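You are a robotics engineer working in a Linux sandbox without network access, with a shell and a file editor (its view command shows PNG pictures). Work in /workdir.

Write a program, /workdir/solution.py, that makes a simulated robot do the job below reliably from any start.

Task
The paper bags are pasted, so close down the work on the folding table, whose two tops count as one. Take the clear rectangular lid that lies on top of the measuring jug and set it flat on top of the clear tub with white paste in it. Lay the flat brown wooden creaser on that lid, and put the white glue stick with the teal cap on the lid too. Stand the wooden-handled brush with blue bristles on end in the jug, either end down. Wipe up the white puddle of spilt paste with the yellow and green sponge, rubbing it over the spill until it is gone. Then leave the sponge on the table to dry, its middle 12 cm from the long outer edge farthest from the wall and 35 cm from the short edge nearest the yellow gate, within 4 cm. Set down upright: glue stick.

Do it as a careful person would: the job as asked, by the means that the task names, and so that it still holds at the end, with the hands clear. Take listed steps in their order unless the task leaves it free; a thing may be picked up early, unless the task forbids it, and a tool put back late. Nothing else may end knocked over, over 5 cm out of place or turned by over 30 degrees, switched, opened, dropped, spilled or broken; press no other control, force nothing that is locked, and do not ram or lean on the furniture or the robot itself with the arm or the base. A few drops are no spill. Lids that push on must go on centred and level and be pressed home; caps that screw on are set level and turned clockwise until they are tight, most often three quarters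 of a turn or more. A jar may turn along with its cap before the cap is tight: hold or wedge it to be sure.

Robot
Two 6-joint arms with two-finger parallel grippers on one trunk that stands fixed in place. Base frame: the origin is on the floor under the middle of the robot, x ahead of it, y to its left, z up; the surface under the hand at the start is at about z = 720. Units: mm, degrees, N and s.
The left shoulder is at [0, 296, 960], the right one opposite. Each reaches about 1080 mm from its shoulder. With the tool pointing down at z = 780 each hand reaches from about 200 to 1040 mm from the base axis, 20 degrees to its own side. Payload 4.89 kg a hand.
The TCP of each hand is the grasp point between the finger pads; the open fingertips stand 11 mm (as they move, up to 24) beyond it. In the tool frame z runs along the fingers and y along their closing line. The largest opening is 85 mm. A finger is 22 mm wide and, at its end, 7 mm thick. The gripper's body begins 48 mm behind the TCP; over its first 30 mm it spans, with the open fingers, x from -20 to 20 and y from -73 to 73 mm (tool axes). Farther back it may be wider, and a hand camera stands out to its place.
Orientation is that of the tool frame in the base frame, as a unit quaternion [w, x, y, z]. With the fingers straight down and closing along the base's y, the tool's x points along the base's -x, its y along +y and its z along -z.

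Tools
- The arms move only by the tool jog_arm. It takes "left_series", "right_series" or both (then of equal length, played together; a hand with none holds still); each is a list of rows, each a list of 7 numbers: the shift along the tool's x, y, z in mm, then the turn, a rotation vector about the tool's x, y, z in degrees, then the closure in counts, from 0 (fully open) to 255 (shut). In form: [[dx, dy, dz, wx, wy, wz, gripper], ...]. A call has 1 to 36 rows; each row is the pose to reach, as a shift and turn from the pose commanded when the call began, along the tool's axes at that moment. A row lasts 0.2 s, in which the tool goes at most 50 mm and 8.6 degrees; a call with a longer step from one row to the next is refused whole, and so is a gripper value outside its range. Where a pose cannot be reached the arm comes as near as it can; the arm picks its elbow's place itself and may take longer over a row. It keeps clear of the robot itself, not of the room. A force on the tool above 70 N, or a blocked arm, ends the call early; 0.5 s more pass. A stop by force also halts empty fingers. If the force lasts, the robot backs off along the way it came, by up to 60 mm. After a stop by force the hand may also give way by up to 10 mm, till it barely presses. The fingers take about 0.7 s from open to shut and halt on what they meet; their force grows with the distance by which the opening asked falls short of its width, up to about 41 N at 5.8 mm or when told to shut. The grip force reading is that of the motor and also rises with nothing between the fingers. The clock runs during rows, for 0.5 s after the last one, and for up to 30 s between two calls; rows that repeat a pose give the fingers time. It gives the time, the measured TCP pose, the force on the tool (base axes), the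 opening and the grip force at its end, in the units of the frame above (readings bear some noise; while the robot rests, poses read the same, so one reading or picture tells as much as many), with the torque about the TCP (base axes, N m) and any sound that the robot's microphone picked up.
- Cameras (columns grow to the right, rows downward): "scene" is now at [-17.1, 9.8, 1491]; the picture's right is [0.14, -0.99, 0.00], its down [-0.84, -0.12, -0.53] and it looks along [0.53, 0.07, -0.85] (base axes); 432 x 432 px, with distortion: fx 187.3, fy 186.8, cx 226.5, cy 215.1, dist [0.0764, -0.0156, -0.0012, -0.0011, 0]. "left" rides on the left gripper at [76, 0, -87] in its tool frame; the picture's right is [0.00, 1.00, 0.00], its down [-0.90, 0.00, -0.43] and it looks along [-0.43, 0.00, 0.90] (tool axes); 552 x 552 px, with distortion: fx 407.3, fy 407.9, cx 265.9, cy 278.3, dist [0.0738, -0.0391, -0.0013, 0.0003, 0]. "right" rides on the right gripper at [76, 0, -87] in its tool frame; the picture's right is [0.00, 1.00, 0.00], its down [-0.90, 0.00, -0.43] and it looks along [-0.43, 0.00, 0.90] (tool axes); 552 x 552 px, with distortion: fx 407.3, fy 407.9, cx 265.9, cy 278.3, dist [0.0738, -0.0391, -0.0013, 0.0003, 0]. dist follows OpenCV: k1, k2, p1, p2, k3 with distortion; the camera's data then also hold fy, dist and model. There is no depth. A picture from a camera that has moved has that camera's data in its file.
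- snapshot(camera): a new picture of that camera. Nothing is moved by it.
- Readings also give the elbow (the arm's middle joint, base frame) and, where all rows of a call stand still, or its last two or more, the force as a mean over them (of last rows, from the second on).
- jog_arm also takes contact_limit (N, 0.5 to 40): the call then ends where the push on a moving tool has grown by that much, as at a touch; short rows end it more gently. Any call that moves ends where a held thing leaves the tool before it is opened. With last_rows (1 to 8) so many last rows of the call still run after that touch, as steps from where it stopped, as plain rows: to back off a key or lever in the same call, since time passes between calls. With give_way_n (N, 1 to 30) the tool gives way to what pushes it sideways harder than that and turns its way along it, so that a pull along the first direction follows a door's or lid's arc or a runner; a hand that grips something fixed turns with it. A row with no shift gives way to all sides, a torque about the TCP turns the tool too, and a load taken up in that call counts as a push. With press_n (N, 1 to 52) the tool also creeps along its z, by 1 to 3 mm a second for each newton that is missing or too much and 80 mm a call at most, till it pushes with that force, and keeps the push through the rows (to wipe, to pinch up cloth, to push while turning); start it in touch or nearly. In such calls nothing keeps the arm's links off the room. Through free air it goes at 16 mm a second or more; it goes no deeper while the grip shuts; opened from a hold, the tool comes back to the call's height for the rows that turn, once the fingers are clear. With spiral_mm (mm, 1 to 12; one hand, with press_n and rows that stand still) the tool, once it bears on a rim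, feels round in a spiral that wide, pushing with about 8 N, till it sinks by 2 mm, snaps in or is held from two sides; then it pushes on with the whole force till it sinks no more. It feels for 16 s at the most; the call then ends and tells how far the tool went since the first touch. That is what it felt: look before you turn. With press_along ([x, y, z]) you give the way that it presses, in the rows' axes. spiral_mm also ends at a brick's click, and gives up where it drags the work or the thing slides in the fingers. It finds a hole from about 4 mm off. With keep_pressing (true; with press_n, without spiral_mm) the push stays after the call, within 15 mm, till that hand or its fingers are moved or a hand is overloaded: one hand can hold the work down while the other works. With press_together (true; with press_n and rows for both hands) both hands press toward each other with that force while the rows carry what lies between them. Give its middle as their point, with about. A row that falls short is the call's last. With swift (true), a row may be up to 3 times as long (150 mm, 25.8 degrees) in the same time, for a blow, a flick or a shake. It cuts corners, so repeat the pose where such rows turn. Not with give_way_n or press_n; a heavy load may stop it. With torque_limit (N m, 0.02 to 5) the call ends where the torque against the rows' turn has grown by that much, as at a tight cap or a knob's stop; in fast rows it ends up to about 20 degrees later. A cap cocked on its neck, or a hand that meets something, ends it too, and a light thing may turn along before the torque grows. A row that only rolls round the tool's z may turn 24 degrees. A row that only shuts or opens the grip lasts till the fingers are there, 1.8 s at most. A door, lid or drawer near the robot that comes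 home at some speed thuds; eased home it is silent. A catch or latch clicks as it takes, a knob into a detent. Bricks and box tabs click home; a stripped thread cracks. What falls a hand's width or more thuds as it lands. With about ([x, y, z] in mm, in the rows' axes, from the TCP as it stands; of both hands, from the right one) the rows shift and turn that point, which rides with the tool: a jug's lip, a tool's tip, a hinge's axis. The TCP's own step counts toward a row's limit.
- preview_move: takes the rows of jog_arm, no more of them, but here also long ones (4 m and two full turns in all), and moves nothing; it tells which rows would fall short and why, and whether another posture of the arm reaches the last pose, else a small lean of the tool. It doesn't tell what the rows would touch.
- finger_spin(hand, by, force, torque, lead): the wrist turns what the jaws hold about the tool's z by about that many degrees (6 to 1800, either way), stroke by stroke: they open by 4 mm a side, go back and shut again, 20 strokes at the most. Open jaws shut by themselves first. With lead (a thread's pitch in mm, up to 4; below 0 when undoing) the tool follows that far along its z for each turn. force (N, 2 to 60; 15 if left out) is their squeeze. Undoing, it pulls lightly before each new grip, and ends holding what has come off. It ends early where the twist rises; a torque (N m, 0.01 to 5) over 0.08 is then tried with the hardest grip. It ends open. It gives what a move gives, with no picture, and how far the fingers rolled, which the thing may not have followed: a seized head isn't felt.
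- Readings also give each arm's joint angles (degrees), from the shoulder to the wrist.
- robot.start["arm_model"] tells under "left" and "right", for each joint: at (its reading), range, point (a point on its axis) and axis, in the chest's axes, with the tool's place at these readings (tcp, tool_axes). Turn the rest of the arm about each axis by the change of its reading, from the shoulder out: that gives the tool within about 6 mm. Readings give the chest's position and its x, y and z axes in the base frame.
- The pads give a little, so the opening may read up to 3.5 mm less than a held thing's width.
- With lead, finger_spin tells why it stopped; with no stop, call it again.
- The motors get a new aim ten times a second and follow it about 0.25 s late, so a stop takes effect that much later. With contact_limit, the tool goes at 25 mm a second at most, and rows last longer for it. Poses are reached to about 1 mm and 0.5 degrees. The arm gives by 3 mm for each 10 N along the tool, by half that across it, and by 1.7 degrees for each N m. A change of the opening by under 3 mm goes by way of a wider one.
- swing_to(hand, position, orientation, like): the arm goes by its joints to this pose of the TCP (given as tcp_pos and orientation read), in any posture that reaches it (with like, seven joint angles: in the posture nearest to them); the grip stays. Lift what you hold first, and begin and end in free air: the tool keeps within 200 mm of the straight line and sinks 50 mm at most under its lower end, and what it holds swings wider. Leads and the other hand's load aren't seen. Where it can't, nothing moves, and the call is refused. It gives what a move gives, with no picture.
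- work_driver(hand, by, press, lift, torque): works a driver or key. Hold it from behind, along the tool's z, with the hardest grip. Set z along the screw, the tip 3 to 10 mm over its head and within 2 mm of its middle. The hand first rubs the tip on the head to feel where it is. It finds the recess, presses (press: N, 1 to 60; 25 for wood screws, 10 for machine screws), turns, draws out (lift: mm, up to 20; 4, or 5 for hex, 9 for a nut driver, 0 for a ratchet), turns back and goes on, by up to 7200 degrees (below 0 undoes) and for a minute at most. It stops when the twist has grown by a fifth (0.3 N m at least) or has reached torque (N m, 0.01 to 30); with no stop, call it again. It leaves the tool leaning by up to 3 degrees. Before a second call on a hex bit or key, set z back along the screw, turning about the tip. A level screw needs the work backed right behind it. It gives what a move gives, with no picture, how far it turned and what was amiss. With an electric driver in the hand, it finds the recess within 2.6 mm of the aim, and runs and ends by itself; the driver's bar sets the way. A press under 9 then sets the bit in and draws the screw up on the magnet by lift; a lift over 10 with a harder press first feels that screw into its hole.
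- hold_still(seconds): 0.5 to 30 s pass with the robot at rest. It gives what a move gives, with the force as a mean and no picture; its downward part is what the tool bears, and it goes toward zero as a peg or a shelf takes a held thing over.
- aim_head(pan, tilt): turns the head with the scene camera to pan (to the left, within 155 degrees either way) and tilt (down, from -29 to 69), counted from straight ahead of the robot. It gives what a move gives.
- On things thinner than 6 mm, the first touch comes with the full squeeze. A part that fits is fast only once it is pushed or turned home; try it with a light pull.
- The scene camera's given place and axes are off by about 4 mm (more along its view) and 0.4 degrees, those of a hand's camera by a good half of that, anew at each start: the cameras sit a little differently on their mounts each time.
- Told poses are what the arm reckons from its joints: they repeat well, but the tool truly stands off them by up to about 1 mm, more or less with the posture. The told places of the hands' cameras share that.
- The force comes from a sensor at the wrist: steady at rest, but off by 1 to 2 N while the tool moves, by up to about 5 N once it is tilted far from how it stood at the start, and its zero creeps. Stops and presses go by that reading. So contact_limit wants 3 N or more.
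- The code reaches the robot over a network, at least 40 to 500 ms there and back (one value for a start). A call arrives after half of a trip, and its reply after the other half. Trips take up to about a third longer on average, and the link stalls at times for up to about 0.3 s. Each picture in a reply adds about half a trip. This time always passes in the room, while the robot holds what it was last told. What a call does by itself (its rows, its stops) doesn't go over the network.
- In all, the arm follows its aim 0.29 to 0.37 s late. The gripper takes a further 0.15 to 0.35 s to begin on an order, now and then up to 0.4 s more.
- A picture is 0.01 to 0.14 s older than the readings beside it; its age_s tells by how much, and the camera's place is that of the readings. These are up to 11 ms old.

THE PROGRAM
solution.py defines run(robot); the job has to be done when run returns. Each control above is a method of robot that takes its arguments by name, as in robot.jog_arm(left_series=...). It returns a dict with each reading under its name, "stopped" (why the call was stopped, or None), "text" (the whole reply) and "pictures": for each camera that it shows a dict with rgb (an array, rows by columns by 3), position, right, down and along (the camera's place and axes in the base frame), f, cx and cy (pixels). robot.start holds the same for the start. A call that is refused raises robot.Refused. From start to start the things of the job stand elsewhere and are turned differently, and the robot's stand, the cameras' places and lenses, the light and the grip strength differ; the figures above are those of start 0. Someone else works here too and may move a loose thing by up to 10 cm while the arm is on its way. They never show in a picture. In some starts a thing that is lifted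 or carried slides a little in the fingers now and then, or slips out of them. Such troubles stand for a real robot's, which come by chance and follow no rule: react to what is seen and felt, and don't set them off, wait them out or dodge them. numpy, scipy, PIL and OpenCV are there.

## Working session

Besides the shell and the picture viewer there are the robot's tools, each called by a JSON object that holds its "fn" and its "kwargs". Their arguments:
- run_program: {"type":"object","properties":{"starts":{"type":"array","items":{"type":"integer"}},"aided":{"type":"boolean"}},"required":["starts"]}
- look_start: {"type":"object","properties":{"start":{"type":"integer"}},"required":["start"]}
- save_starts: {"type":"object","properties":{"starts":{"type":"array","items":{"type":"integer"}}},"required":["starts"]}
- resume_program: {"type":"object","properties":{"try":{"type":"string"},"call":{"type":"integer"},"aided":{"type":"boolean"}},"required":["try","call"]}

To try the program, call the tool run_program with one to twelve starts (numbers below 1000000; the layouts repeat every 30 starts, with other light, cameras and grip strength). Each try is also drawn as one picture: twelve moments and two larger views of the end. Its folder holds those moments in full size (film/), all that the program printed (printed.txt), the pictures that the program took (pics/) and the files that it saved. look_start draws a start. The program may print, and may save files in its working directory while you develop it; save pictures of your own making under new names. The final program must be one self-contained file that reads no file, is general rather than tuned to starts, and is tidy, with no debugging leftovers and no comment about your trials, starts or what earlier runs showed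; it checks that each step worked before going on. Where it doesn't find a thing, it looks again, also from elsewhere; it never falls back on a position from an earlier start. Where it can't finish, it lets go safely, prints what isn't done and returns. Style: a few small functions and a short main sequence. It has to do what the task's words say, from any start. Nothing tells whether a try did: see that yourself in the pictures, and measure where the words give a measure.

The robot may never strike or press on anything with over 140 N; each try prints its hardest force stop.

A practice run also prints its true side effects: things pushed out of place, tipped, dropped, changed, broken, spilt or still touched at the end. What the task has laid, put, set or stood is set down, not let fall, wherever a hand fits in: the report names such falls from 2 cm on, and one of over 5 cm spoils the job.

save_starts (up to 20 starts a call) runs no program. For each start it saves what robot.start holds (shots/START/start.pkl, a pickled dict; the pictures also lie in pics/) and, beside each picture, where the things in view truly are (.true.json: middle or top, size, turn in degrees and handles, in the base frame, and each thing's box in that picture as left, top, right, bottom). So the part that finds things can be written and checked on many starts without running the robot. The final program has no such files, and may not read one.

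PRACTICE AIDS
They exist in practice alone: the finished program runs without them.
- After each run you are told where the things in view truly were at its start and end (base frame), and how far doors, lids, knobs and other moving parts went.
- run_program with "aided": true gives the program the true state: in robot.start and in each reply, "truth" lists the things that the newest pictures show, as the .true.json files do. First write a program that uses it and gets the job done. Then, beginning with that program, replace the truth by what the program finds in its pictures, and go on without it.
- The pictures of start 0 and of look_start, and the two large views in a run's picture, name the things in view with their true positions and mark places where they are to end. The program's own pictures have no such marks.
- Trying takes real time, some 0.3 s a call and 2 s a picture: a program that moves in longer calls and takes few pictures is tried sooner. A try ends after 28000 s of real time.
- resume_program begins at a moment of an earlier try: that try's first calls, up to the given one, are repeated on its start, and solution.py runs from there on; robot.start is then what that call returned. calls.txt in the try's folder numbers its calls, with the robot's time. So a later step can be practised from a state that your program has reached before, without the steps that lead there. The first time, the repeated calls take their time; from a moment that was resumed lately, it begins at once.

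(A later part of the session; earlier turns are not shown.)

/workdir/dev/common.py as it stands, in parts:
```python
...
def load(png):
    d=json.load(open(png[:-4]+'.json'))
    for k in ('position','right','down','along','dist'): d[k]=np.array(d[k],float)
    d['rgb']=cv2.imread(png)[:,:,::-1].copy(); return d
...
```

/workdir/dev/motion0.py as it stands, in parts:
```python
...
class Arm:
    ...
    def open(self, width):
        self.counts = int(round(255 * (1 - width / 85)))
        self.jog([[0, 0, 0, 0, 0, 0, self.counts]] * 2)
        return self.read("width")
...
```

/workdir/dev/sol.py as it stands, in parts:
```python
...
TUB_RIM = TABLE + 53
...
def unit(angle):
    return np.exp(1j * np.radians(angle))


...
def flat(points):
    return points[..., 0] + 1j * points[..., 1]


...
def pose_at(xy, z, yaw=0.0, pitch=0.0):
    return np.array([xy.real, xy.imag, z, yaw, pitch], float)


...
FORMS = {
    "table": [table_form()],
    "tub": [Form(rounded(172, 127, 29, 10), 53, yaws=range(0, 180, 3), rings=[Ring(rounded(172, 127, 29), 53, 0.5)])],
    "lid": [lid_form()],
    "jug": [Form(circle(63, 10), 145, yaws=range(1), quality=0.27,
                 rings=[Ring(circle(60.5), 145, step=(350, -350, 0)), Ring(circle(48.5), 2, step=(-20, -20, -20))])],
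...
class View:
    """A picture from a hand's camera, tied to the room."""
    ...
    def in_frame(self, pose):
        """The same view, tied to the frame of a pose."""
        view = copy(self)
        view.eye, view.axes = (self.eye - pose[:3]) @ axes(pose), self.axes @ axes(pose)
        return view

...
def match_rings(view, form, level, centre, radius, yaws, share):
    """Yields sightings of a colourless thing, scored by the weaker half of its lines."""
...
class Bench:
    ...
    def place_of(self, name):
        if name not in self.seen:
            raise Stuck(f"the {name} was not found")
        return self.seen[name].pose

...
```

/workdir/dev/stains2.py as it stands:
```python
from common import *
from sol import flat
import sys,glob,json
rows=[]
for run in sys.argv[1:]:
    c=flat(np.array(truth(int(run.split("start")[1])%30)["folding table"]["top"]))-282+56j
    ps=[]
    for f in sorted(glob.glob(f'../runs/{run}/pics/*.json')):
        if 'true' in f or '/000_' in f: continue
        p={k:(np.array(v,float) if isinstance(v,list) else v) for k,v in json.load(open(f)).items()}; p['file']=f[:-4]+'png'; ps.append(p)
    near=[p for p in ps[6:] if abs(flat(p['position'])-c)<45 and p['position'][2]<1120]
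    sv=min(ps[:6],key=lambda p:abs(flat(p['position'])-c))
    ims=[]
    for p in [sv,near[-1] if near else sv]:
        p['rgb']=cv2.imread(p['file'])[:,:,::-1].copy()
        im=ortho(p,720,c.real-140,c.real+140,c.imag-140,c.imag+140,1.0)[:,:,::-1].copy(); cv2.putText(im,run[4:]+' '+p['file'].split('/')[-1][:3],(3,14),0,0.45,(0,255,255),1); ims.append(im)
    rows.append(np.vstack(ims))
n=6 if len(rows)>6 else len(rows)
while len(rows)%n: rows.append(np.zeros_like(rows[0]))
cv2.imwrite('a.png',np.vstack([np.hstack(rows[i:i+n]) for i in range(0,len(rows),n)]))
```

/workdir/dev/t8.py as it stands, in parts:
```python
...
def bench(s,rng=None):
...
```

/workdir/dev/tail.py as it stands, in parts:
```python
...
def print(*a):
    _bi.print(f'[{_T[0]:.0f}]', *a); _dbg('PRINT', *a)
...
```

{"fn": "run_program", "kwargs": {"starts": [85,86,87,88,89,90,91,92,93,94,95,96]}}

```text
start 85: the program ran to its end; ended at 1850 s after 777 calls; force stops 0; side effects: tub lid was dropped, not set down; sponge was laid on the spill, not wiped over it; tub lid was let fall 5 cm into its place; picture: runs/036_start85/film.png
truly, at the start (base frame, mm): tub lid middle [590.0, -303.0, 868.0], turned -143.0 degrees; paste tub middle [665.0, 132.0, 747.0], turned 16.0 degrees; wooden creaser middle [691.0, 318.0, 724.0], turned 78.0 degrees; glue stick middle [615.0, 401.0, 768.0], turned -8.0 degrees; paste brush middle [542.0, -134.0, 726.0], turned -7.0 degrees; measuring jug middle [578.0, -312.0, 792.0], turned -143.0 degrees; sponge middle [519.0, -16.0, 736.0]; folding table top [761.0, 150.0, 720.0], turned -90.0 degrees
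truly, at the end (base frame, mm): tub lid middle [637.0, -6.0, 754.0], turned -154.0 degrees; paste tub middle [665.0, 132.0, 747.0], turned 16.0 degrees; wooden creaser middle [691.0, 318.0, 724.0], turned 78.0 degrees; glue stick middle [615.0, 401.0, 768.0], turned -8.0 degrees; paste brush middle [631.0, -289.0, 825.0], turned -163.0 degrees; measuring jug middle [579.0, -313.0, 792.0], turned -143.0 degrees; sponge middle [519.0, -16.0, 736.0]; folding table top [761.0, 150.0, 720.0], turned -90.0 degrees
Trying again: the lid slipped out of the fingers
Trying again: the lid was not found
Trying again: the lid was not found
Trying again: the lid was not found
Trying again: the lid was not found
Trying again: the lid was not found
Trying again: the lid was not found
Trying again: the lid was not found
Not done: lid on the tub (it did not work in several tries)
Trying again: the lid was not found
Trying again: the lid was not found
Trying again: the lid was not found
Trying again: the lid was not found
Trying again: the lid was not found
Trying again: the lid was not found
Trying again: the lid was not found
Trying again: the lid was not found
Not done: lid on the tub (it did not work in several tries)
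Not done: creaser on the lid (the lid is not on the tub)
Trying again: the lid was not found
Trying again: the lid was not found
Trying again: the lid was not found
Trying again: the lid was not found
Trying again: the lid was not found
Trying again: the lid was not found
Trying again: the lid was not found
Trying again: the lid was not found
Not done: lid on the tub (it did not work in several tries)
Not done: glue stick on the lid (the lid is not on the tub)
Trying again: the brush slipped out of the fingers
Trying again: the fingers missed the brush
Trying again: the sponge was not found
Trying again: the sponge was not found
Trying again: the sponge was not found
Trying again: the sponge was not found
Trying again: the sponge was not found
Trying again: the sponge was not found
Trying again: the sponge was not found
Trying again: the sponge was not found
Not done: spill wiped and sponge laid out (it did not work in several tries)

start 86: the program ran to its end; ended at 365 s after 125 calls; force stops 0; side effects: none; picture: runs/036_start86/film.png
truly, at the start (base frame, mm): tub lid middle [615.0, -336.0, 868.0], turned -77.0 degrees; paste tub middle [702.0, 5.0, 747.0], turned 157.0 degrees; wooden creaser middle [665.0, 229.0, 724.0], turned -41.0 degrees; glue stick middle [756.0, 136.0, 768.0], turned 176.0 degrees; paste brush middle [449.0, -305.0, 726.0], turned -116.0 degrees; measuring jug middle [618.0, -350.0, 792.0], turned -77.0 degrees; sponge middle [448.0, 17.0, 736.0]; folding table top [811.0, 100.0, 720.0], turned -90.0 degrees
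truly, at the end (base frame, mm): tub lid middle [705.0, 3.0, 777.0], turned 157.0 degrees; paste tub middle [702.0, 5.0, 747.0], turned 157.0 degrees; wooden creaser middle [674.0, 15.0, 781.0], turned -61.0 degrees; glue stick middle [763.0, 1.0, 825.0], turned -178.0 degrees; paste brush middle [650.0, -335.0, 823.0], turned -180.0 degrees; measuring jug middle [618.0, -350.0, 792.0], turned -77.0 degrees; sponge middle [506.0, -147.0, 736.0]; folding table top [811.0, 100.0, 720.0], turned -90.0 degrees

start 87: the program ran to its end; ended at 342 s after 126 calls; force stops 0; side effects: none; picture: runs/036_start87/film.png
truly, at the start (base frame, mm): tub lid middle [553.0, -251.0, 868.0], turned -62.0 degrees; paste tub middle [684.0, 20.0, 747.0], turned 90.0 degrees; wooden creaser middle [571.0, 317.0, 724.0], turned 97.0 degrees; glue stick middle [864.0, 289.0, 768.0], turned 20.0 degrees; paste brush middle [411.0, -109.0, 726.0], turned -178.0 degrees; measuring jug middle [560.0, -264.0, 792.0], turned -62.0 degrees; sponge middle [495.0, 15.0, 736.0]; folding table top [761.0, 150.0, 720.0], turned -90.0 degrees
truly, at the end (base frame, mm): tub lid middle [683.0, 21.0, 777.0], turned -90.0 degrees; paste tub middle [684.0, 20.0, 747.0], turned 90.0 degrees; wooden creaser middle [687.0, 48.0, 781.0], turned 112.0 degrees; glue stick middle [655.0, -34.0, 825.0], turned -40.0 degrees; paste brush middle [585.0, -237.0, 823.0], turned 18.0 degrees; measuring jug middle [561.0, -264.0, 792.0], turned -62.0 degrees; sponge middle [458.0, -101.0, 736.0]; folding table top [761.0, 150.0, 720.0], turned -90.0 degrees

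start 88: the program ran to its end; ended at 346 s after 127 calls; force stops 0; side effects: none; picture: runs/036_start88/film.png
truly, at the start (base frame, mm): tub lid middle [526.0, -359.0, 868.0], turned 162.0 degrees; paste tub middle [729.0, -13.0, 747.0], turned -159.0 degrees; wooden creaser middle [919.0, 285.0, 724.0], turned -176.0 degrees; glue stick middle [691.0, 106.0, 768.0], turned -96.0 degrees; paste brush middle [558.0, -202.0, 726.0], turned 164.0 degrees; measuring jug middle [512.0, -355.0, 792.0], turned 162.0 degrees; sponge middle [427.0, 27.0, 736.0]; folding table top [811.0, 150.0, 720.0], turned -90.0 degrees
truly, at the end (base frame, mm): tub lid middle [730.0, -12.0, 777.0], turned -159.0 degrees; paste tub middle [729.0, -13.0, 747.0], turned -159.0 degrees; wooden creaser middle [752.0, -4.0, 781.0], turned 131.0 degrees; glue stick middle [667.0, -9.0, 825.0], turned -75.0 degrees; paste brush middle [559.0, -377.0, 822.0], turned 150.0 degrees; measuring jug middle [511.0, -355.0, 792.0], turned 162.0 degrees; sponge middle [501.0, -97.0, 736.0]; folding table top [811.0, 150.0, 720.0], turned -90.0 degrees

start 89: the program ran to its end; ended at 372 s after 139 calls; force stops 0; side effects: none; picture: runs/036_start89/film.png
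truly, at the start (base frame, mm): tub lid middle [614.0, -260.0, 868.0], turned 43.0 degrees; paste tub middle [655.0, 66.0, 747.0], turned 67.0 degrees; wooden creaser middle [619.0, 347.0, 724.0], turned 5.0 degrees; glue stick middle [806.0, 285.0, 768.0], turned -1.0 degrees; paste brush middle [442.0, -127.0, 726.0], turned 104.0 degrees; measuring jug middle [625.0, -250.0, 792.0], turned 43.0 degrees; sponge middle [473.0, 122.0, 736.0]; folding table top [811.0, 200.0, 720.0], turned -90.0 degrees
truly, at the end (base frame, mm): tub lid middle [659.0, 65.0, 777.0], turned 66.0 degrees; paste tub middle [655.0, 66.0, 747.0], turned 67.0 degrees; wooden creaser middle [643.0, 43.0, 781.0], turned -60.0 degrees; glue stick middle [657.0, 124.0, 825.0], turned 44.0 degrees; paste brush middle [650.0, -259.0, 823.0], turned -179.0 degrees; measuring jug middle [624.0, -250.0, 792.0], turned 42.0 degrees; sponge middle [505.0, -48.0, 736.0]; folding table top [811.0, 200.0, 720.0], turned -90.0 degrees
Trying again: the brush slipped out of the fingers

start 90: the program ran to its end; ended at 378 s after 126 calls; force stops 0; side effects: none; picture: runs/036_start90/film.png
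truly, at the start (base frame, mm): tub lid middle [593.0, -364.0, 868.0], turned 67.0 degrees; paste tub middle [646.0, 68.0, 747.0], turned -173.0 degrees; wooden creaser middle [626.0, 226.0, 724.0], turned 30.0 degrees; glue stick middle [854.0, 260.0, 768.0], turned 28.0 degrees; paste brush middle [557.0, -116.0, 726.0], turned -148.0 degrees; measuring jug middle [599.0, -351.0, 792.0], turned 67.0 degrees; sponge middle [385.0, -2.0, 736.0]; folding table top [761.0, 150.0, 720.0], turned -90.0 degrees
truly, at the end (base frame, mm): tub lid middle [647.0, 69.0, 777.0], turned 7.0 degrees; paste tub middle [646.0, 68.0, 747.0], turned -173.0 degrees; wooden creaser middle [615.0, 68.0, 781.0], turned -60.0 degrees; glue stick middle [699.0, 102.0, 825.0], turned 4.0 degrees; paste brush middle [624.0, -372.0, 823.0], turned -13.0 degrees; measuring jug middle [598.0, -351.0, 792.0], turned 67.0 degrees; sponge middle [459.0, -103.0, 736.0]; folding table top [761.0, 150.0, 720.0], turned -90.0 degrees

start 91: the program ran to its end; ended at 343 s after 126 calls; force stops 0; side effects: none; picture: runs/036_start91/film.png
truly, at the start (base frame, mm): tub lid middle [549.0, -307.0, 868.0], turned -95.0 degrees; paste tub middle [740.0, 144.0, 747.0], turned 84.0 degrees; wooden creaser middle [677.0, 383.0, 724.0], turned 93.0 degrees; glue stick middle [876.0, 407.0, 768.0], turned -14.0 degrees; paste brush middle [528.0, -64.0, 726.0], turned -142.0 degrees; measuring jug middle [548.0, -322.0, 792.0], turned -95.0 degrees; sponge middle [507.0, 139.0, 736.0]; folding table top [811.0, 200.0, 720.0], turned -90.0 degrees
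truly, at the end (base frame, mm): tub lid middle [741.0, 144.0, 777.0], turned 83.0 degrees; paste tub middle [740.0, 144.0, 747.0], turned 83.0 degrees; wooden creaser middle [747.0, 168.0, 781.0], turned 137.0 degrees; glue stick middle [710.0, 92.0, 825.0], turned -23.0 degrees; paste brush middle [589.0, -306.0, 825.0], turned 180.0 degrees; measuring jug middle [548.0, -322.0, 792.0], turned -95.0 degrees; sponge middle [508.0, -45.0, 736.0]; folding table top [811.0, 200.0, 720.0], turned -90.0 degrees

start 92: the program ran to its end; ended at 344 s after 132 calls; force stops 0; side effects: none; picture: runs/036_start92/film.png
truly, at the start (base frame, mm): tub lid middle [660.0, -298.0, 868.0], turned 8.0 degrees; paste tub middle [750.0, 9.0, 747.0], turned 88.0 degrees; wooden creaser middle [714.0, 167.0, 724.0], turned 129.0 degrees; glue stick middle [839.0, 253.0, 768.0], turned -165.0 degrees; paste brush middle [458.0, -41.0, 726.0], turned -94.0 degrees; measuring jug middle [674.0, -296.0, 792.0], turned 8.0 degrees; sponge middle [587.0, 64.0, 736.0]; folding table top [861.0, 150.0, 720.0], turned -90.0 degrees
truly, at the end (base frame, mm): tub lid middle [753.0, 9.0, 777.0], turned 88.0 degrees; paste tub middle [750.0, 9.0, 747.0], turned 88.0 degrees; wooden creaser middle [758.0, 35.0, 781.0], turned 113.0 degrees; glue stick middle [725.0, -42.0, 825.0], turned -168.0 degrees; paste brush middle [694.0, -296.0, 822.0], turned -180.0 degrees; measuring jug middle [674.0, -296.0, 792.0], turned 8.0 degrees; sponge middle [552.0, -96.0, 736.0]; folding table top [861.0, 150.0, 720.0], turned -90.0 degrees

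start 93: the program ran to its end; ended at 357 s after 130 calls; force stops 0; side effects: none; picture: runs/036_start93/film.png
truly, at the start (base frame, mm): tub lid middle [672.0, -358.0, 868.0], turned -59.0 degrees; paste tub middle [880.0, -36.0, 747.0], turned -2.0 degrees; wooden creaser middle [563.0, 361.0, 724.0], turned 56.0 degrees; glue stick middle [717.0, 148.0, 768.0], turned -35.0 degrees; paste brush middle [516.0, -77.0, 726.0], turned 14.0 degrees; measuring jug middle [679.0, -371.0, 792.0], turned -59.0 degrees; sponge middle [623.0, 84.0, 736.0]; folding table top [861.0, 150.0, 720.0], turned -90.0 degrees
truly, at the end (base frame, mm): tub lid middle [878.0, -36.0, 777.0], turned -3.0 degrees; paste tub middle [880.0, -36.0, 747.0], turned -2.0 degrees; wooden creaser middle [851.0, -37.0, 781.0], turned -69.0 degrees; glue stick middle [934.0, -17.0, 825.0], turned -8.0 degrees; paste brush middle [706.0, -356.0, 822.0], turned -177.0 degrees; measuring jug middle [679.0, -371.0, 792.0], turned -59.0 degrees; sponge middle [556.0, -103.0, 736.0]; folding table top [861.0, 150.0, 720.0], turned -90.0 degrees

start 94: the program ran to its end; ended at 344 s after 125 calls; force stops 0; side effects: none; picture: runs/036_start94/film.png
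truly, at the start (base frame, mm): tub lid middle [666.0, -245.0, 868.0], turned -101.0 degrees; paste tub middle [738.0, 96.0, 747.0], turned -106.0 degrees; wooden creaser middle [619.0, 519.0, 724.0], turned -177.0 degrees; glue stick middle [775.0, 404.0, 768.0], turned 103.0 degrees; paste brush middle [442.0, -189.0, 726.0], turned 82.0 degrees; measuring jug middle [663.0, -259.0, 792.0], turned -101.0 degrees; sponge middle [582.0, 120.0, 736.0]; folding table top [811.0, 200.0, 720.0], turned -90.0 degrees
truly, at the end (base frame, mm): tub lid middle [733.0, 98.0, 777.0], turned -106.0 degrees; paste tub middle [738.0, 96.0, 747.0], turned -106.0 degrees; wooden creaser middle [728.0, 73.0, 781.0], turned 122.0 degrees; glue stick middle [727.0, 156.0, 825.0], turned 147.0 degrees; paste brush middle [702.0, -241.0, 823.0], turned -179.0 degrees; measuring jug middle [664.0, -259.0, 792.0], turned -101.0 degrees; sponge middle [510.0, -49.0, 736.0]; folding table top [811.0, 200.0, 720.0], turned -90.0 degrees

start 95: the program ran to its end; ended at 371 s after 129 calls; force stops 0; side effects: none; picture: runs/036_start95/film.png
truly, at the start (base frame, mm): tub lid middle [624.0, -325.0, 868.0], turned -63.0 degrees; paste tub middle [680.0, -29.0, 747.0], turned -12.0 degrees; wooden creaser middle [624.0, 459.0, 724.0], turned -118.0 degrees; glue stick middle [765.0, 129.0, 768.0], turned 78.0 degrees; paste brush middle [502.0, -282.0, 726.0], turned 86.0 degrees; measuring jug middle [630.0, -338.0, 792.0], turned -63.0 degrees; sponge middle [674.0, 141.0, 736.0]; folding table top [811.0, 150.0, 720.0], turned -90.0 degrees
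truly, at the end (base frame, mm): tub lid middle [678.0, -28.0, 777.0], turned -12.0 degrees; paste tub middle [680.0, -29.0, 747.0], turned -12.0 degrees; wooden creaser middle [641.0, -20.0, 781.0], turned -80.0 degrees; glue stick middle [735.0, -16.0, 825.0], turned 97.0 degrees; paste brush middle [663.0, -334.0, 825.0], turned 166.0 degrees; measuring jug middle [630.0, -338.0, 792.0], turned -63.0 degrees; sponge middle [507.0, -101.0, 736.0]; folding table top [811.0, 150.0, 720.0], turned -90.0 degrees

start 96: the program ran to its end; ended at 382 s after 125 calls; force stops 0; side effects: none; picture: runs/036_start96/film.png
truly, at the start (base frame, mm): tub lid middle [673.0, -374.0, 868.0], turned 150.0 degrees; paste tub middle [706.0, -125.0, 747.0], turned 101.0 degrees; wooden creaser middle [620.0, 100.0, 724.0], turned -88.0 degrees; glue stick middle [771.0, 328.0, 768.0], turned -31.0 degrees; paste brush middle [521.0, -106.0, 726.0], turned 47.0 degrees; measuring jug middle [660.0, -367.0, 792.0], turned 150.0 degrees; sponge middle [490.0, 99.0, 736.0]; folding table top [861.0, 150.0, 720.0], turned -90.0 degrees
truly, at the end (base frame, mm): tub lid middle [709.0, -125.0, 777.0], turned 100.0 degrees; paste tub middle [706.0, -125.0, 747.0], turned 101.0 degrees; wooden creaser middle [710.0, -152.0, 781.0], turned -26.0 degrees; glue stick middle [675.0, -81.0, 825.0], turned -141.0 degrees; paste brush middle [710.0, -382.0, 823.0], turned 166.0 degrees; measuring jug middle [660.0, -367.0, 792.0], turned 150.0 degrees; sponge middle [555.0, -102.0, 736.0]; folding table top [861.0, 150.0, 720.0], turned -90.0 degrees
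```

```bash
cd /workdir/dev; python stains2.py $(ls -d ../runs/036_start* | grep -v 85 | sed 's#../runs/##') 2>&1 | tail; cp a.png b.png; cat pp.py; ls ../runs/036_start85/pics | grep png | head -50 | tr '\n' ' '; sed -n 1,60p ../runs/036_start85/calls.txt | tr '\n' ';'
```

```text
import sys,cv2,glob,numpy as np
cols,size=int(sys.argv[1]),int(sys.argv[2]); ims=[]
for a in sys.argv[3:]:
    run,idx=a.split(':')
    for i in idx.split(','):
        f=sorted(glob.glob(f'/workdir/runs/{run}/pics/{int(i):03d}_*.png'))[0]
        im=cv2.resize(cv2.imread(f),(size,size),interpolation=cv2.INTER_AREA); cv2.putText(im,f"{run[4:]} {i}",(4,16),0,0.5,(0,255,255),1); ims.append(im)
while len(ims)%cols: ims.append(np.zeros_like(ims[0]))
cv2.imwrite('/workdir/dev/a.png',np.vstack([np.hstack(ims[i:i+cols]) for i in range(0,len(ims),cols)]))
000_left.png 000_right.png 000_scene.png 004_right.png 006_right.png 009_right.png 011_right.png 015_left.png 018_left.png 022_right.png 025_right.png 029_right.png 032_right.png 034_right.png 037_right.png 049_left.png 052_left.png 055_left.png 057_left.png 061_right.png 063_right.png 066_right.png 068_right.png 072_left.png 074_left.png 077_left.png 079_left.png 082_left.png 084_left.png 088_right.png 090_right.png 092_right.png 095_right.png 098_left.png 100_left.png 103_left.png 105_left.png 108_left.png 110_left.png 114_right.png 116_right.png 118_right.png 120_right.png 124_left.png 126_left.png 129_left.png 131_left.png 133_left.png 136_left.png 139_right.png 1 3.0 s jog_arm;2 5.0 s jog_arm;3 5.2 s snapshot;4 7.6 s jog_arm;5 7.9 s snapshot;6 10.8 s jog_arm;7 11.0 s snapshot;8 13.3 s jog_arm;9 13.5 s snapshot;10 17.3 s jog_arm;11 19.9 s jog_arm;12 20.0 s snapshot;13 22.4 s jog_arm;14 22.6 s snapshot;15 42.4 s jog_arm;16 45.2 s jog_arm;17 45.3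 s snapshot;18 50.4 s jog_arm;19 50.5 s snapshot;20 56.9 s jog_arm;21 58.5 s jog_arm;22 58.7 s snapshot;23 63.0 s jog_arm;24 63.1 s snapshot;25 67.0 s jog_arm;26 67.2 s snapshot;27 71.2 s jog_arm;28 71.4 s snapshot;29 75.7 s jog_arm;30 76.9 s jog_arm;31 78.8 s jog_arm;32 83.5 s jog_arm;33 85.1 s jog_arm;34 86.6 s jog_arm;35 90.4 s jog_arm;36 94.0 s jog_arm;37 94.2 s snapshot;38 97.4 s jog_arm;39 97.6 s snapshot;40 108.8 s jog_arm;41 108.9 s snapshot;42 112.5 s jog_arm;43 112.7 s snapshot;44 118.3 s jog_arm;45 120.8 s jog_arm;46 120.9 s snapshot;47 123.3 s jog_arm;48 123.4 s snapshot;49 126.3 s jog_arm;50 126.5 s snapshot;51 128.7 s jog_arm;52 128.8 s snapshot;53 132.3 s jog_arm;54 135.4 s jog_arm;55 135.5 s snapshot;56 137.7 s jog_arm;57 137.9 s snapshot;58 151.2 s jog_arm;59 151.4 s snapshot;60 154.6 s jog_arm;
```

View /workdir/dev/b.png

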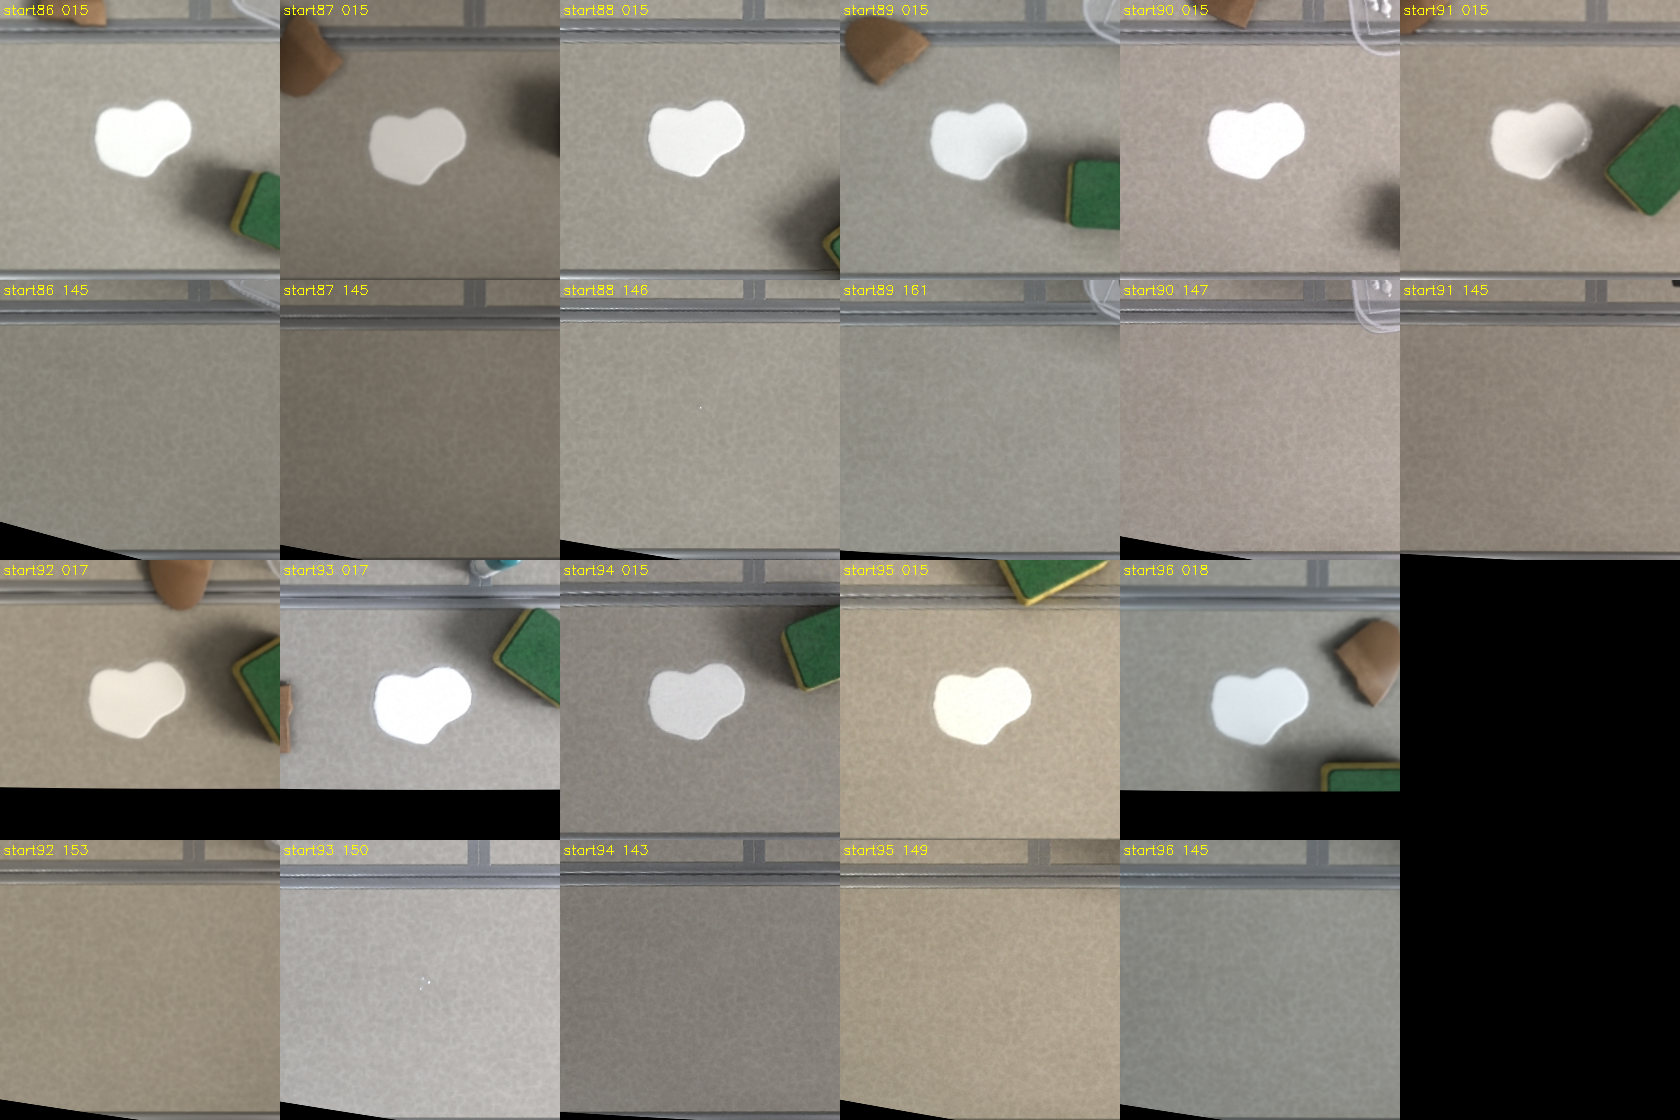

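View /workdir/runs/036_start85/film.png

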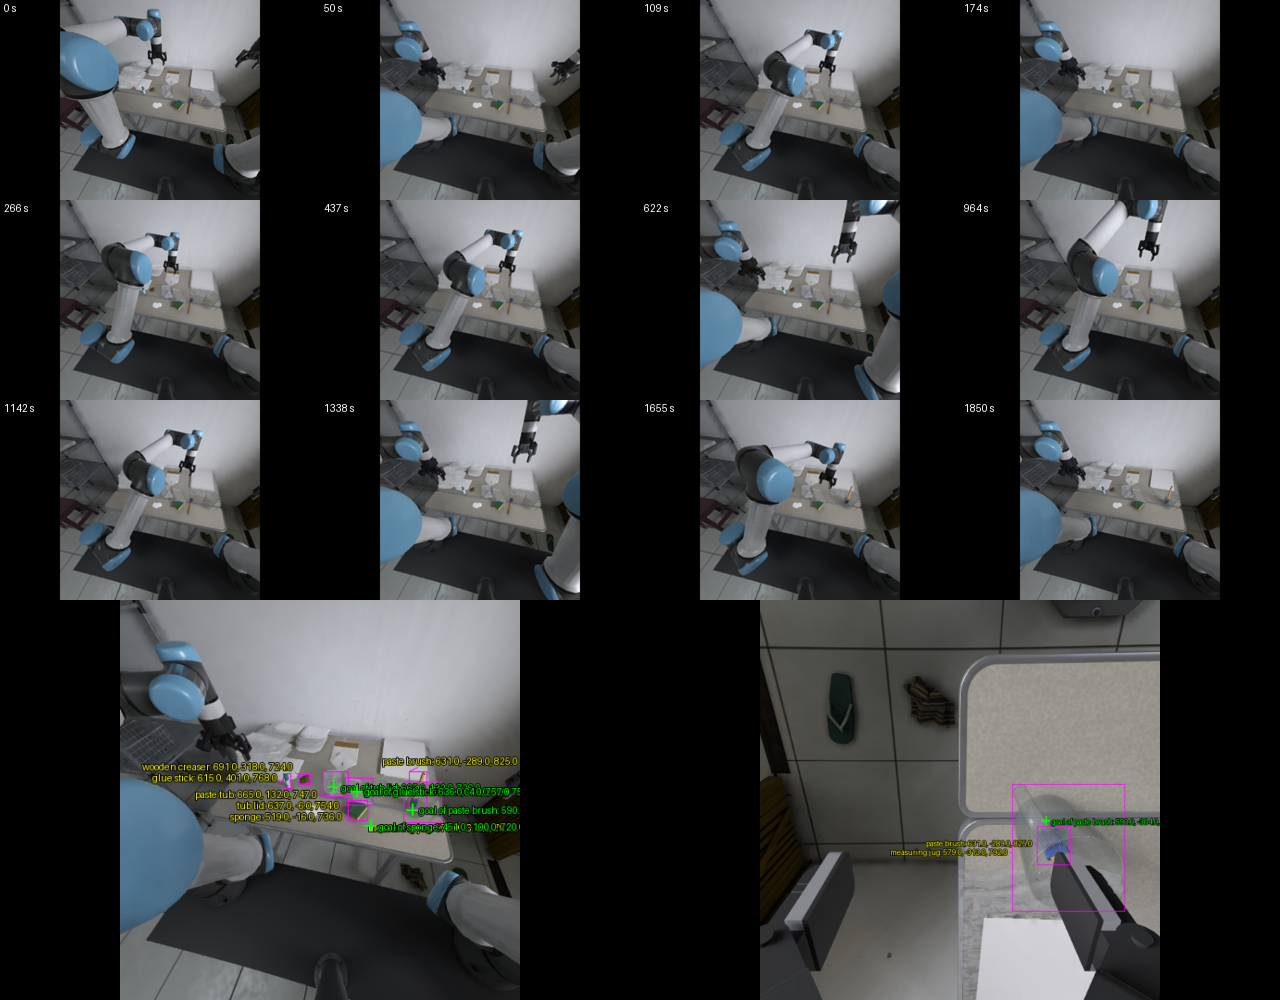

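```bash
cd /workdir/dev; python pp.py 3 552 036_start85:37,49,52,55,57,72; cat ../runs/036_start85/pics/049_left.json | head -c 900; ls ../runs/036_start85/pics | grep true | head -3
```

```text
{"position": [666.3, 133.2, 1079.4], "right": [0.2402, 0.9707, 0.0041], "down": [0.9465, -0.2351, 0.2209], "along": [0.2154, -0.0491, -0.9753], "f": 407.3, "cx": 265.9, "cy": 278.3, "fy": 407.9, "dist": [0.0738, -0.0391, -0.0013, 0.0003, 0], "model": "radial", "age_s": 0.139}
```

View /workdir/dev/a.png

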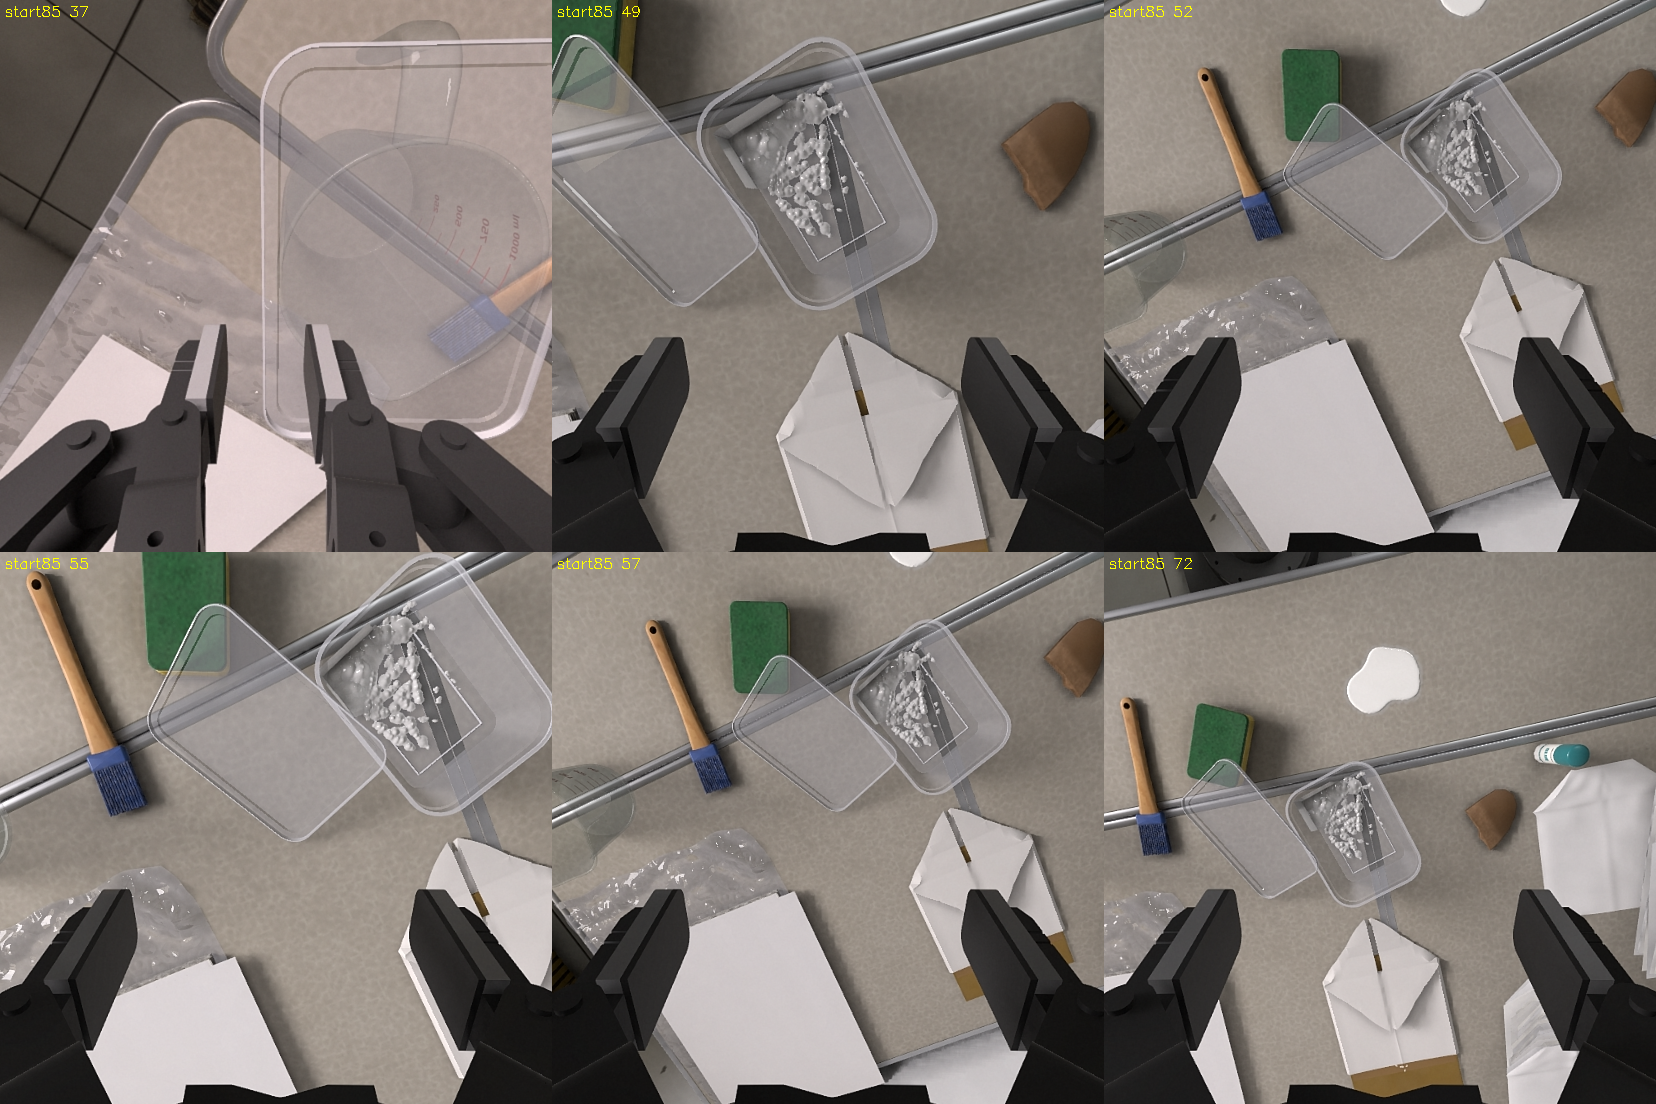

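```bash
cd /workdir/dev; cat > t40.py <<'E'
from sol import *
import json,glob,sys,time
def view(run,n):
    f=[x for x in glob.glob(f'../runs/{run}/pics/{n:03d}_*.json')][0]
    p={k:(np.array(v,float) if isinstance(v,list) else v) for k,v in json.load(open(f)).items()}
    p['rgb']=cv2.imread(f[:-4]+'png')[:,:,::-1].copy()
    return View(p,[],np.zeros(3))
if __name__=='__main__':
  form=FORMS['lid'][0]; tub=pose_at(665+132j,720,16)
  for n in (52,57):
    v=view('036_start85',n); print(n,v.eye)
    for lv in form.levels:
        print(' level',lv,[(round(s.score,2),np.round(s.pose)) for s in sorted(match_rings(v,form,lv,637-6j,150,np.array(form.yaws,float),0.85),key=lambda s:-s.score)[:1]])
    for pitch in (13,18,23,28,33):
        out=[]
        for yaw in range(60,160,10):
            reach=(FORMS["tub"][0].outline*unit(tub[3]-yaw)).real.min()
            sl=pose_at(flat(tub)+reach*unit(yaw),TUB_RIM,yaw,pitch)
            m=list(match_rings(v.in_frame(sl),form,0,-50,100,np.array(form.yaws,float),0.85))
            b=max(m,key=lambda s:s.score) if m else None
            out.append(f'{yaw}:{b.score:.2f}' if b else '-')
        print(' ',pitch,' '.join(out))
E
python t40.py
```

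```text
52 [ 592.8   27.5 1261.3]
 level 865.0 [(np.float64(0.24), array([663.,  73., 865., 107.,   0.]))]
 level 773.0 [(np.float64(0.26), array([643.,  -9., 773.,  26.,   0.]))]
 level 720.0 [(np.float64(1.61), array([673., 144., 720.,  16.,   0.]))]
  13 60:0.22 70:0.21 80:0.19 90:0.27 100:0.27 110:0.30 120:0.27 130:0.25 140:0.08 150:0.13
  18 60:0.25 70:0.27 80:0.22 90:0.28 100:0.29 110:0.32 120:0.33 130:0.35 140:0.08 150:0.13
  23 60:0.27 70:0.20 80:0.24 90:0.51 100:0.51 110:0.75 120:0.27 130:0.26 140:0.09 150:0.11
  28 60:0.16 70:0.21 80:0.38 90:0.54 100:0.63 110:1.18 120:1.78 130:0.31 140:0.09 150:0.09
  33 60:0.22 70:0.33 80:0.32 90:0.52 100:0.67 110:1.20 120:1.22 130:0.23 140:0.10 150:0.07
57 [ 590.8   26.1 1260.2]
 level 865.0 [(np.float64(0.22), array([663.,  72., 865., 107.,   0.]))]
 level 773.0 [(np.float64(0.23), array([579.,   2., 773., 156.,   0.]))]
 level 720.0 [(np.float64(1.61), array([673., 144., 720.,  17.,   0.]))]
  13 60:0.23 70:0.22 80:0.20 90:0.26 100:0.26 110:0.30 120:0.33 130:0.32 140:0.09 150:0.19
  18 60:0.25 70:0.26 80:0.20 90:0.28 100:0.30 110:0.33 120:0.34 130:0.33 140:0.08 150:0.10
  23 60:0.30 70:0.19 80:0.24 90:0.51 100:0.53 110:0.63 120:0.28 130:0.30 140:0.08 150:0.10
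  28 60:0.30 70:0.23 80:0.35 90:0.55 100:0.66 110:1.15 120:1.78 130:0.28 140:0.11 150:0.13
  33 60:0.21 70:0.28 80:0.30 90:0.52 100:0.68 110:1.25 120:1.25 130:0.23 140:0.11 150:0.06
```

```bash
cd /workdir/dev; grep -l "slopes\|leaning_lid" t*.py; cat mkdrop.py; for r in ../runs/02[6-9]_* ../runs/03[0-3]_*; do [ -f $r/debug.txt ] && grep -H "leaning_lid" $r/debug.txt | grep -v PIC | head -2; done | sed 's#../runs/##' | cut -c1-140; python - <<'E'
from t8 import *
for s in range(30):
    b=bench(s); j,t,sp=[flat(b.place_of(n)) for n in('jug','tub','sponge')]
    u=np.linspace(0,1,41); d=abs(j+(t-j)*u-sp); print(s,int(d.min()),round(u[d.argmin()],2),end=' | ')
E
```

```text
tail.py
from t8 import *
import sys
plan={}
for s,f in eval(sys.argv[1]).items():
    b=bench(s%30)
    plan[tuple(round(v,1) for v in start(s%30)['left_tcp_pos'][:2])]=(f,{n:np.round(x.pose,1).tolist() for n,x in b.seen.items()},np.round(b.paper[::6]).tolist())
src=''.join(open(f'/workdir/dev/{n}.py').read() for n in ('sol','tail','fault'))+f'_PLAN = {plan!r}\n'+'''
TRIES = %s
def run(robot):
    t = np.array(robot.start['left_tcp_pos'][:2])
    f, poses, paper = _PLAN[min(_PLAN, key=lambda k: np.linalg.norm(t - k))]
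    b = Handler(robot); b.paper = np.array(paper)
    b.seen = {n: Sighting(1, FORMS[n][0], np.array(p)) for n, p in poses.items()}
    for a in b.arms: a.camera_shift += 1e-6
    _FAULT['lid'] = f
    lg = b.let_go
    def let_go():
        had = any(a.load for a in b.arms); lg()
        if had:
            xy = flat(b.place_of('lid')); arm = b.nearest(xy)
            b.look(arm, xy, TABLE + 330)
            tr = [x for x in robot.snapshot(camera=arm.side).get('truth', []) if 'lid' in str(x.get('name', x))[:40]]
            print('f', f, 'lost at', _r(b.place_of('lid')), 'truth', str(tr)[:260])
    b.let_go = let_go
    try: print('done', ensure(b, LID))
    except Exception: print(_tb.format_exc()[-900:])
    finally: _pk.dump(_LOG, open('log.pkl', 'wb'))
''' % sys.argv[2]
open('/workdir/solution.py','w').write(src)
027_start11/debug.txt:[40] leaning_lid [658.4, -87.0, 720.0, 80.0, 0.0]
027_start12/debug.txt:[45] leaning_lid [662.9, -31.4, 720.0, 40.0, 0.0]
027_start13/debug.txt:[42] leaning_lid [684.0, -133.7, 720.0, 80.0, 0.0]
027_start17/debug.txt:[42] leaning_lid None
027_start17/debug.txt:[105] leaning_lid None
027_start18/debug.txt:[36] leaning_lid [612.2, -162.3, 720.0, 80.0, 0.0]
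027_start19/debug.txt:[46] leaning_lid None
027_start19/debug.txt:[102] leaning_lid None
027_start20/debug.txt:[51] leaning_lid [642.7, -124.6, 720.0, 60.0, 0.0]
027_start22/debug.txt:[43] leaning_lid [624.5, -67.5, 720.0, 100.0, 0.0]
027_start22/debug.txt:[111] leaning_lid None
027_start23/debug.txt:[36] leaning_lid None
027_start24/debug.txt:[41] leaning_lid [651.6, -82.4, 720.0, 60.0, 0.0]
027_start25/debug.txt:[45] leaning_lid [677.9, 13.6, 720.0, 100.0, 0.0]
027_start6/debug.txt:[33] leaning_lid None
028_start12/debug.txt:[50] leaning_lid [658.7, -63.3, 720.0, 40.0, 0.0]
028_start13/debug.txt:[47] leaning_lid [648.5, -126.3, 720.0, 80.0, 0.0]
028_start15/debug.txt:[49] leaning_lid None
028_start17/debug.txt:[42] leaning_lid [662.7, -150.5, 720.0, 60.0, 0.0]
028_start24/debug.txt:[46] leaning_lid [680.0, -72.4, 720.0, 80.0, 0.0]
028_start27/debug.txt:[43] leaning_lid [648.6, -114.2, 720.0, 80.0, 0.0]
028_start27/debug.txt:[105] leaning_lid None
028_start29/debug.txt:[34] leaning_lid [643.7, -91.8, 720.0, 80.0, 0.0]
028_start29/debug.txt:[97] leaning_lid None
028_start5/debug.txt:[34] leaning_lid [647.9, -168.4, 720.0, 80.0, 0.0]
028_start7/debug.txt:[39] leaning_lid [782.0, -6.9, 720.0, 120.0, 0.0]
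028_start8/debug.txt:[42] leaning_lid [705.0, 53.0, 720.0, 60.0, 0.0]
030_start12/debug.txt:[49] leaning_lid [664.9, -52.2, 720.0, 40.0, 0.0]
030_start13/debug.txt:[46] leaning_lid [655.8, -136.8, 720.0, 80.0, 0.0]
030_start15/debug.txt:[48] leaning_lid None
030_start17/debug.txt:[42] leaning_lid [661.4, -149.1, 720.0, 60.0, 0.0]
030_start17/debug.txt:[120] leaning_lid None
030_start19/debug.txt:[40] leaning_lid [649.1, -101.4, 720.0, 80.0, 0.0]
030_start19/debug.txt:[123] leaning_lid None
030_start24/debug.txt:[45] leaning_lid [640.2, -52.4, 720.0, 80.0, 0.0]
030_start27/debug.txt:[44] leaning_lid [645.0, -123.0, 720.0, 80.0, 0.0]
030_start27/debug.txt:[164] leaning_lid None
030_start29/debug.txt:[33] leaning_lid [658.6, -88.9, 720.0, 60.0, 0.0]
030_start29/debug.txt:[133] leaning_lid None
030_start7/debug.txt:[50] leaning_lid [686.1, 68.3, 720.0, 60.0, 0.0]
030_start7/debug.txt:[131] leaning_lid None
030_start8/debug.txt:[43] leaning_lid [707.4, 48.4, 720.0, 60.0, 0.0]
032_start1024/debug.txt:[44] leaning_lid None
032_start1026/debug.txt:[37] leaning_lid None
033_start1037/debug.txt:[38] leaning_lid [702.0, -158.5, 720.0, 80.0, 0.0]
0 250 0.78 | 1 212 0.8 | 2 172 1.0 | 3 280 0.9 | 4 157 0.98 | 5 170 1.0 | 6 311 1.0 | 7 152 0.75 | 8 189 0.48 | 9 165 0.5 | 10 211 0.68 | 11 305 0.52 | 12 319 0.8 | 13 131 0.9 | 14 247 0.98 | 15 167 0.8 | 16 201 0.8 | 17 234 0.78 | 18 148 0.7 | 19 67 0.58 | 20 195 0.88 | 21 342 0.92 | 22 229 0.88 | 23 204 1.0 | 24 194 0.95 | 25 118 0.62 | 26 249 0.85 | 27 168 0.7 | 28 280 0.7 | 29 190 1.0 | 
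```

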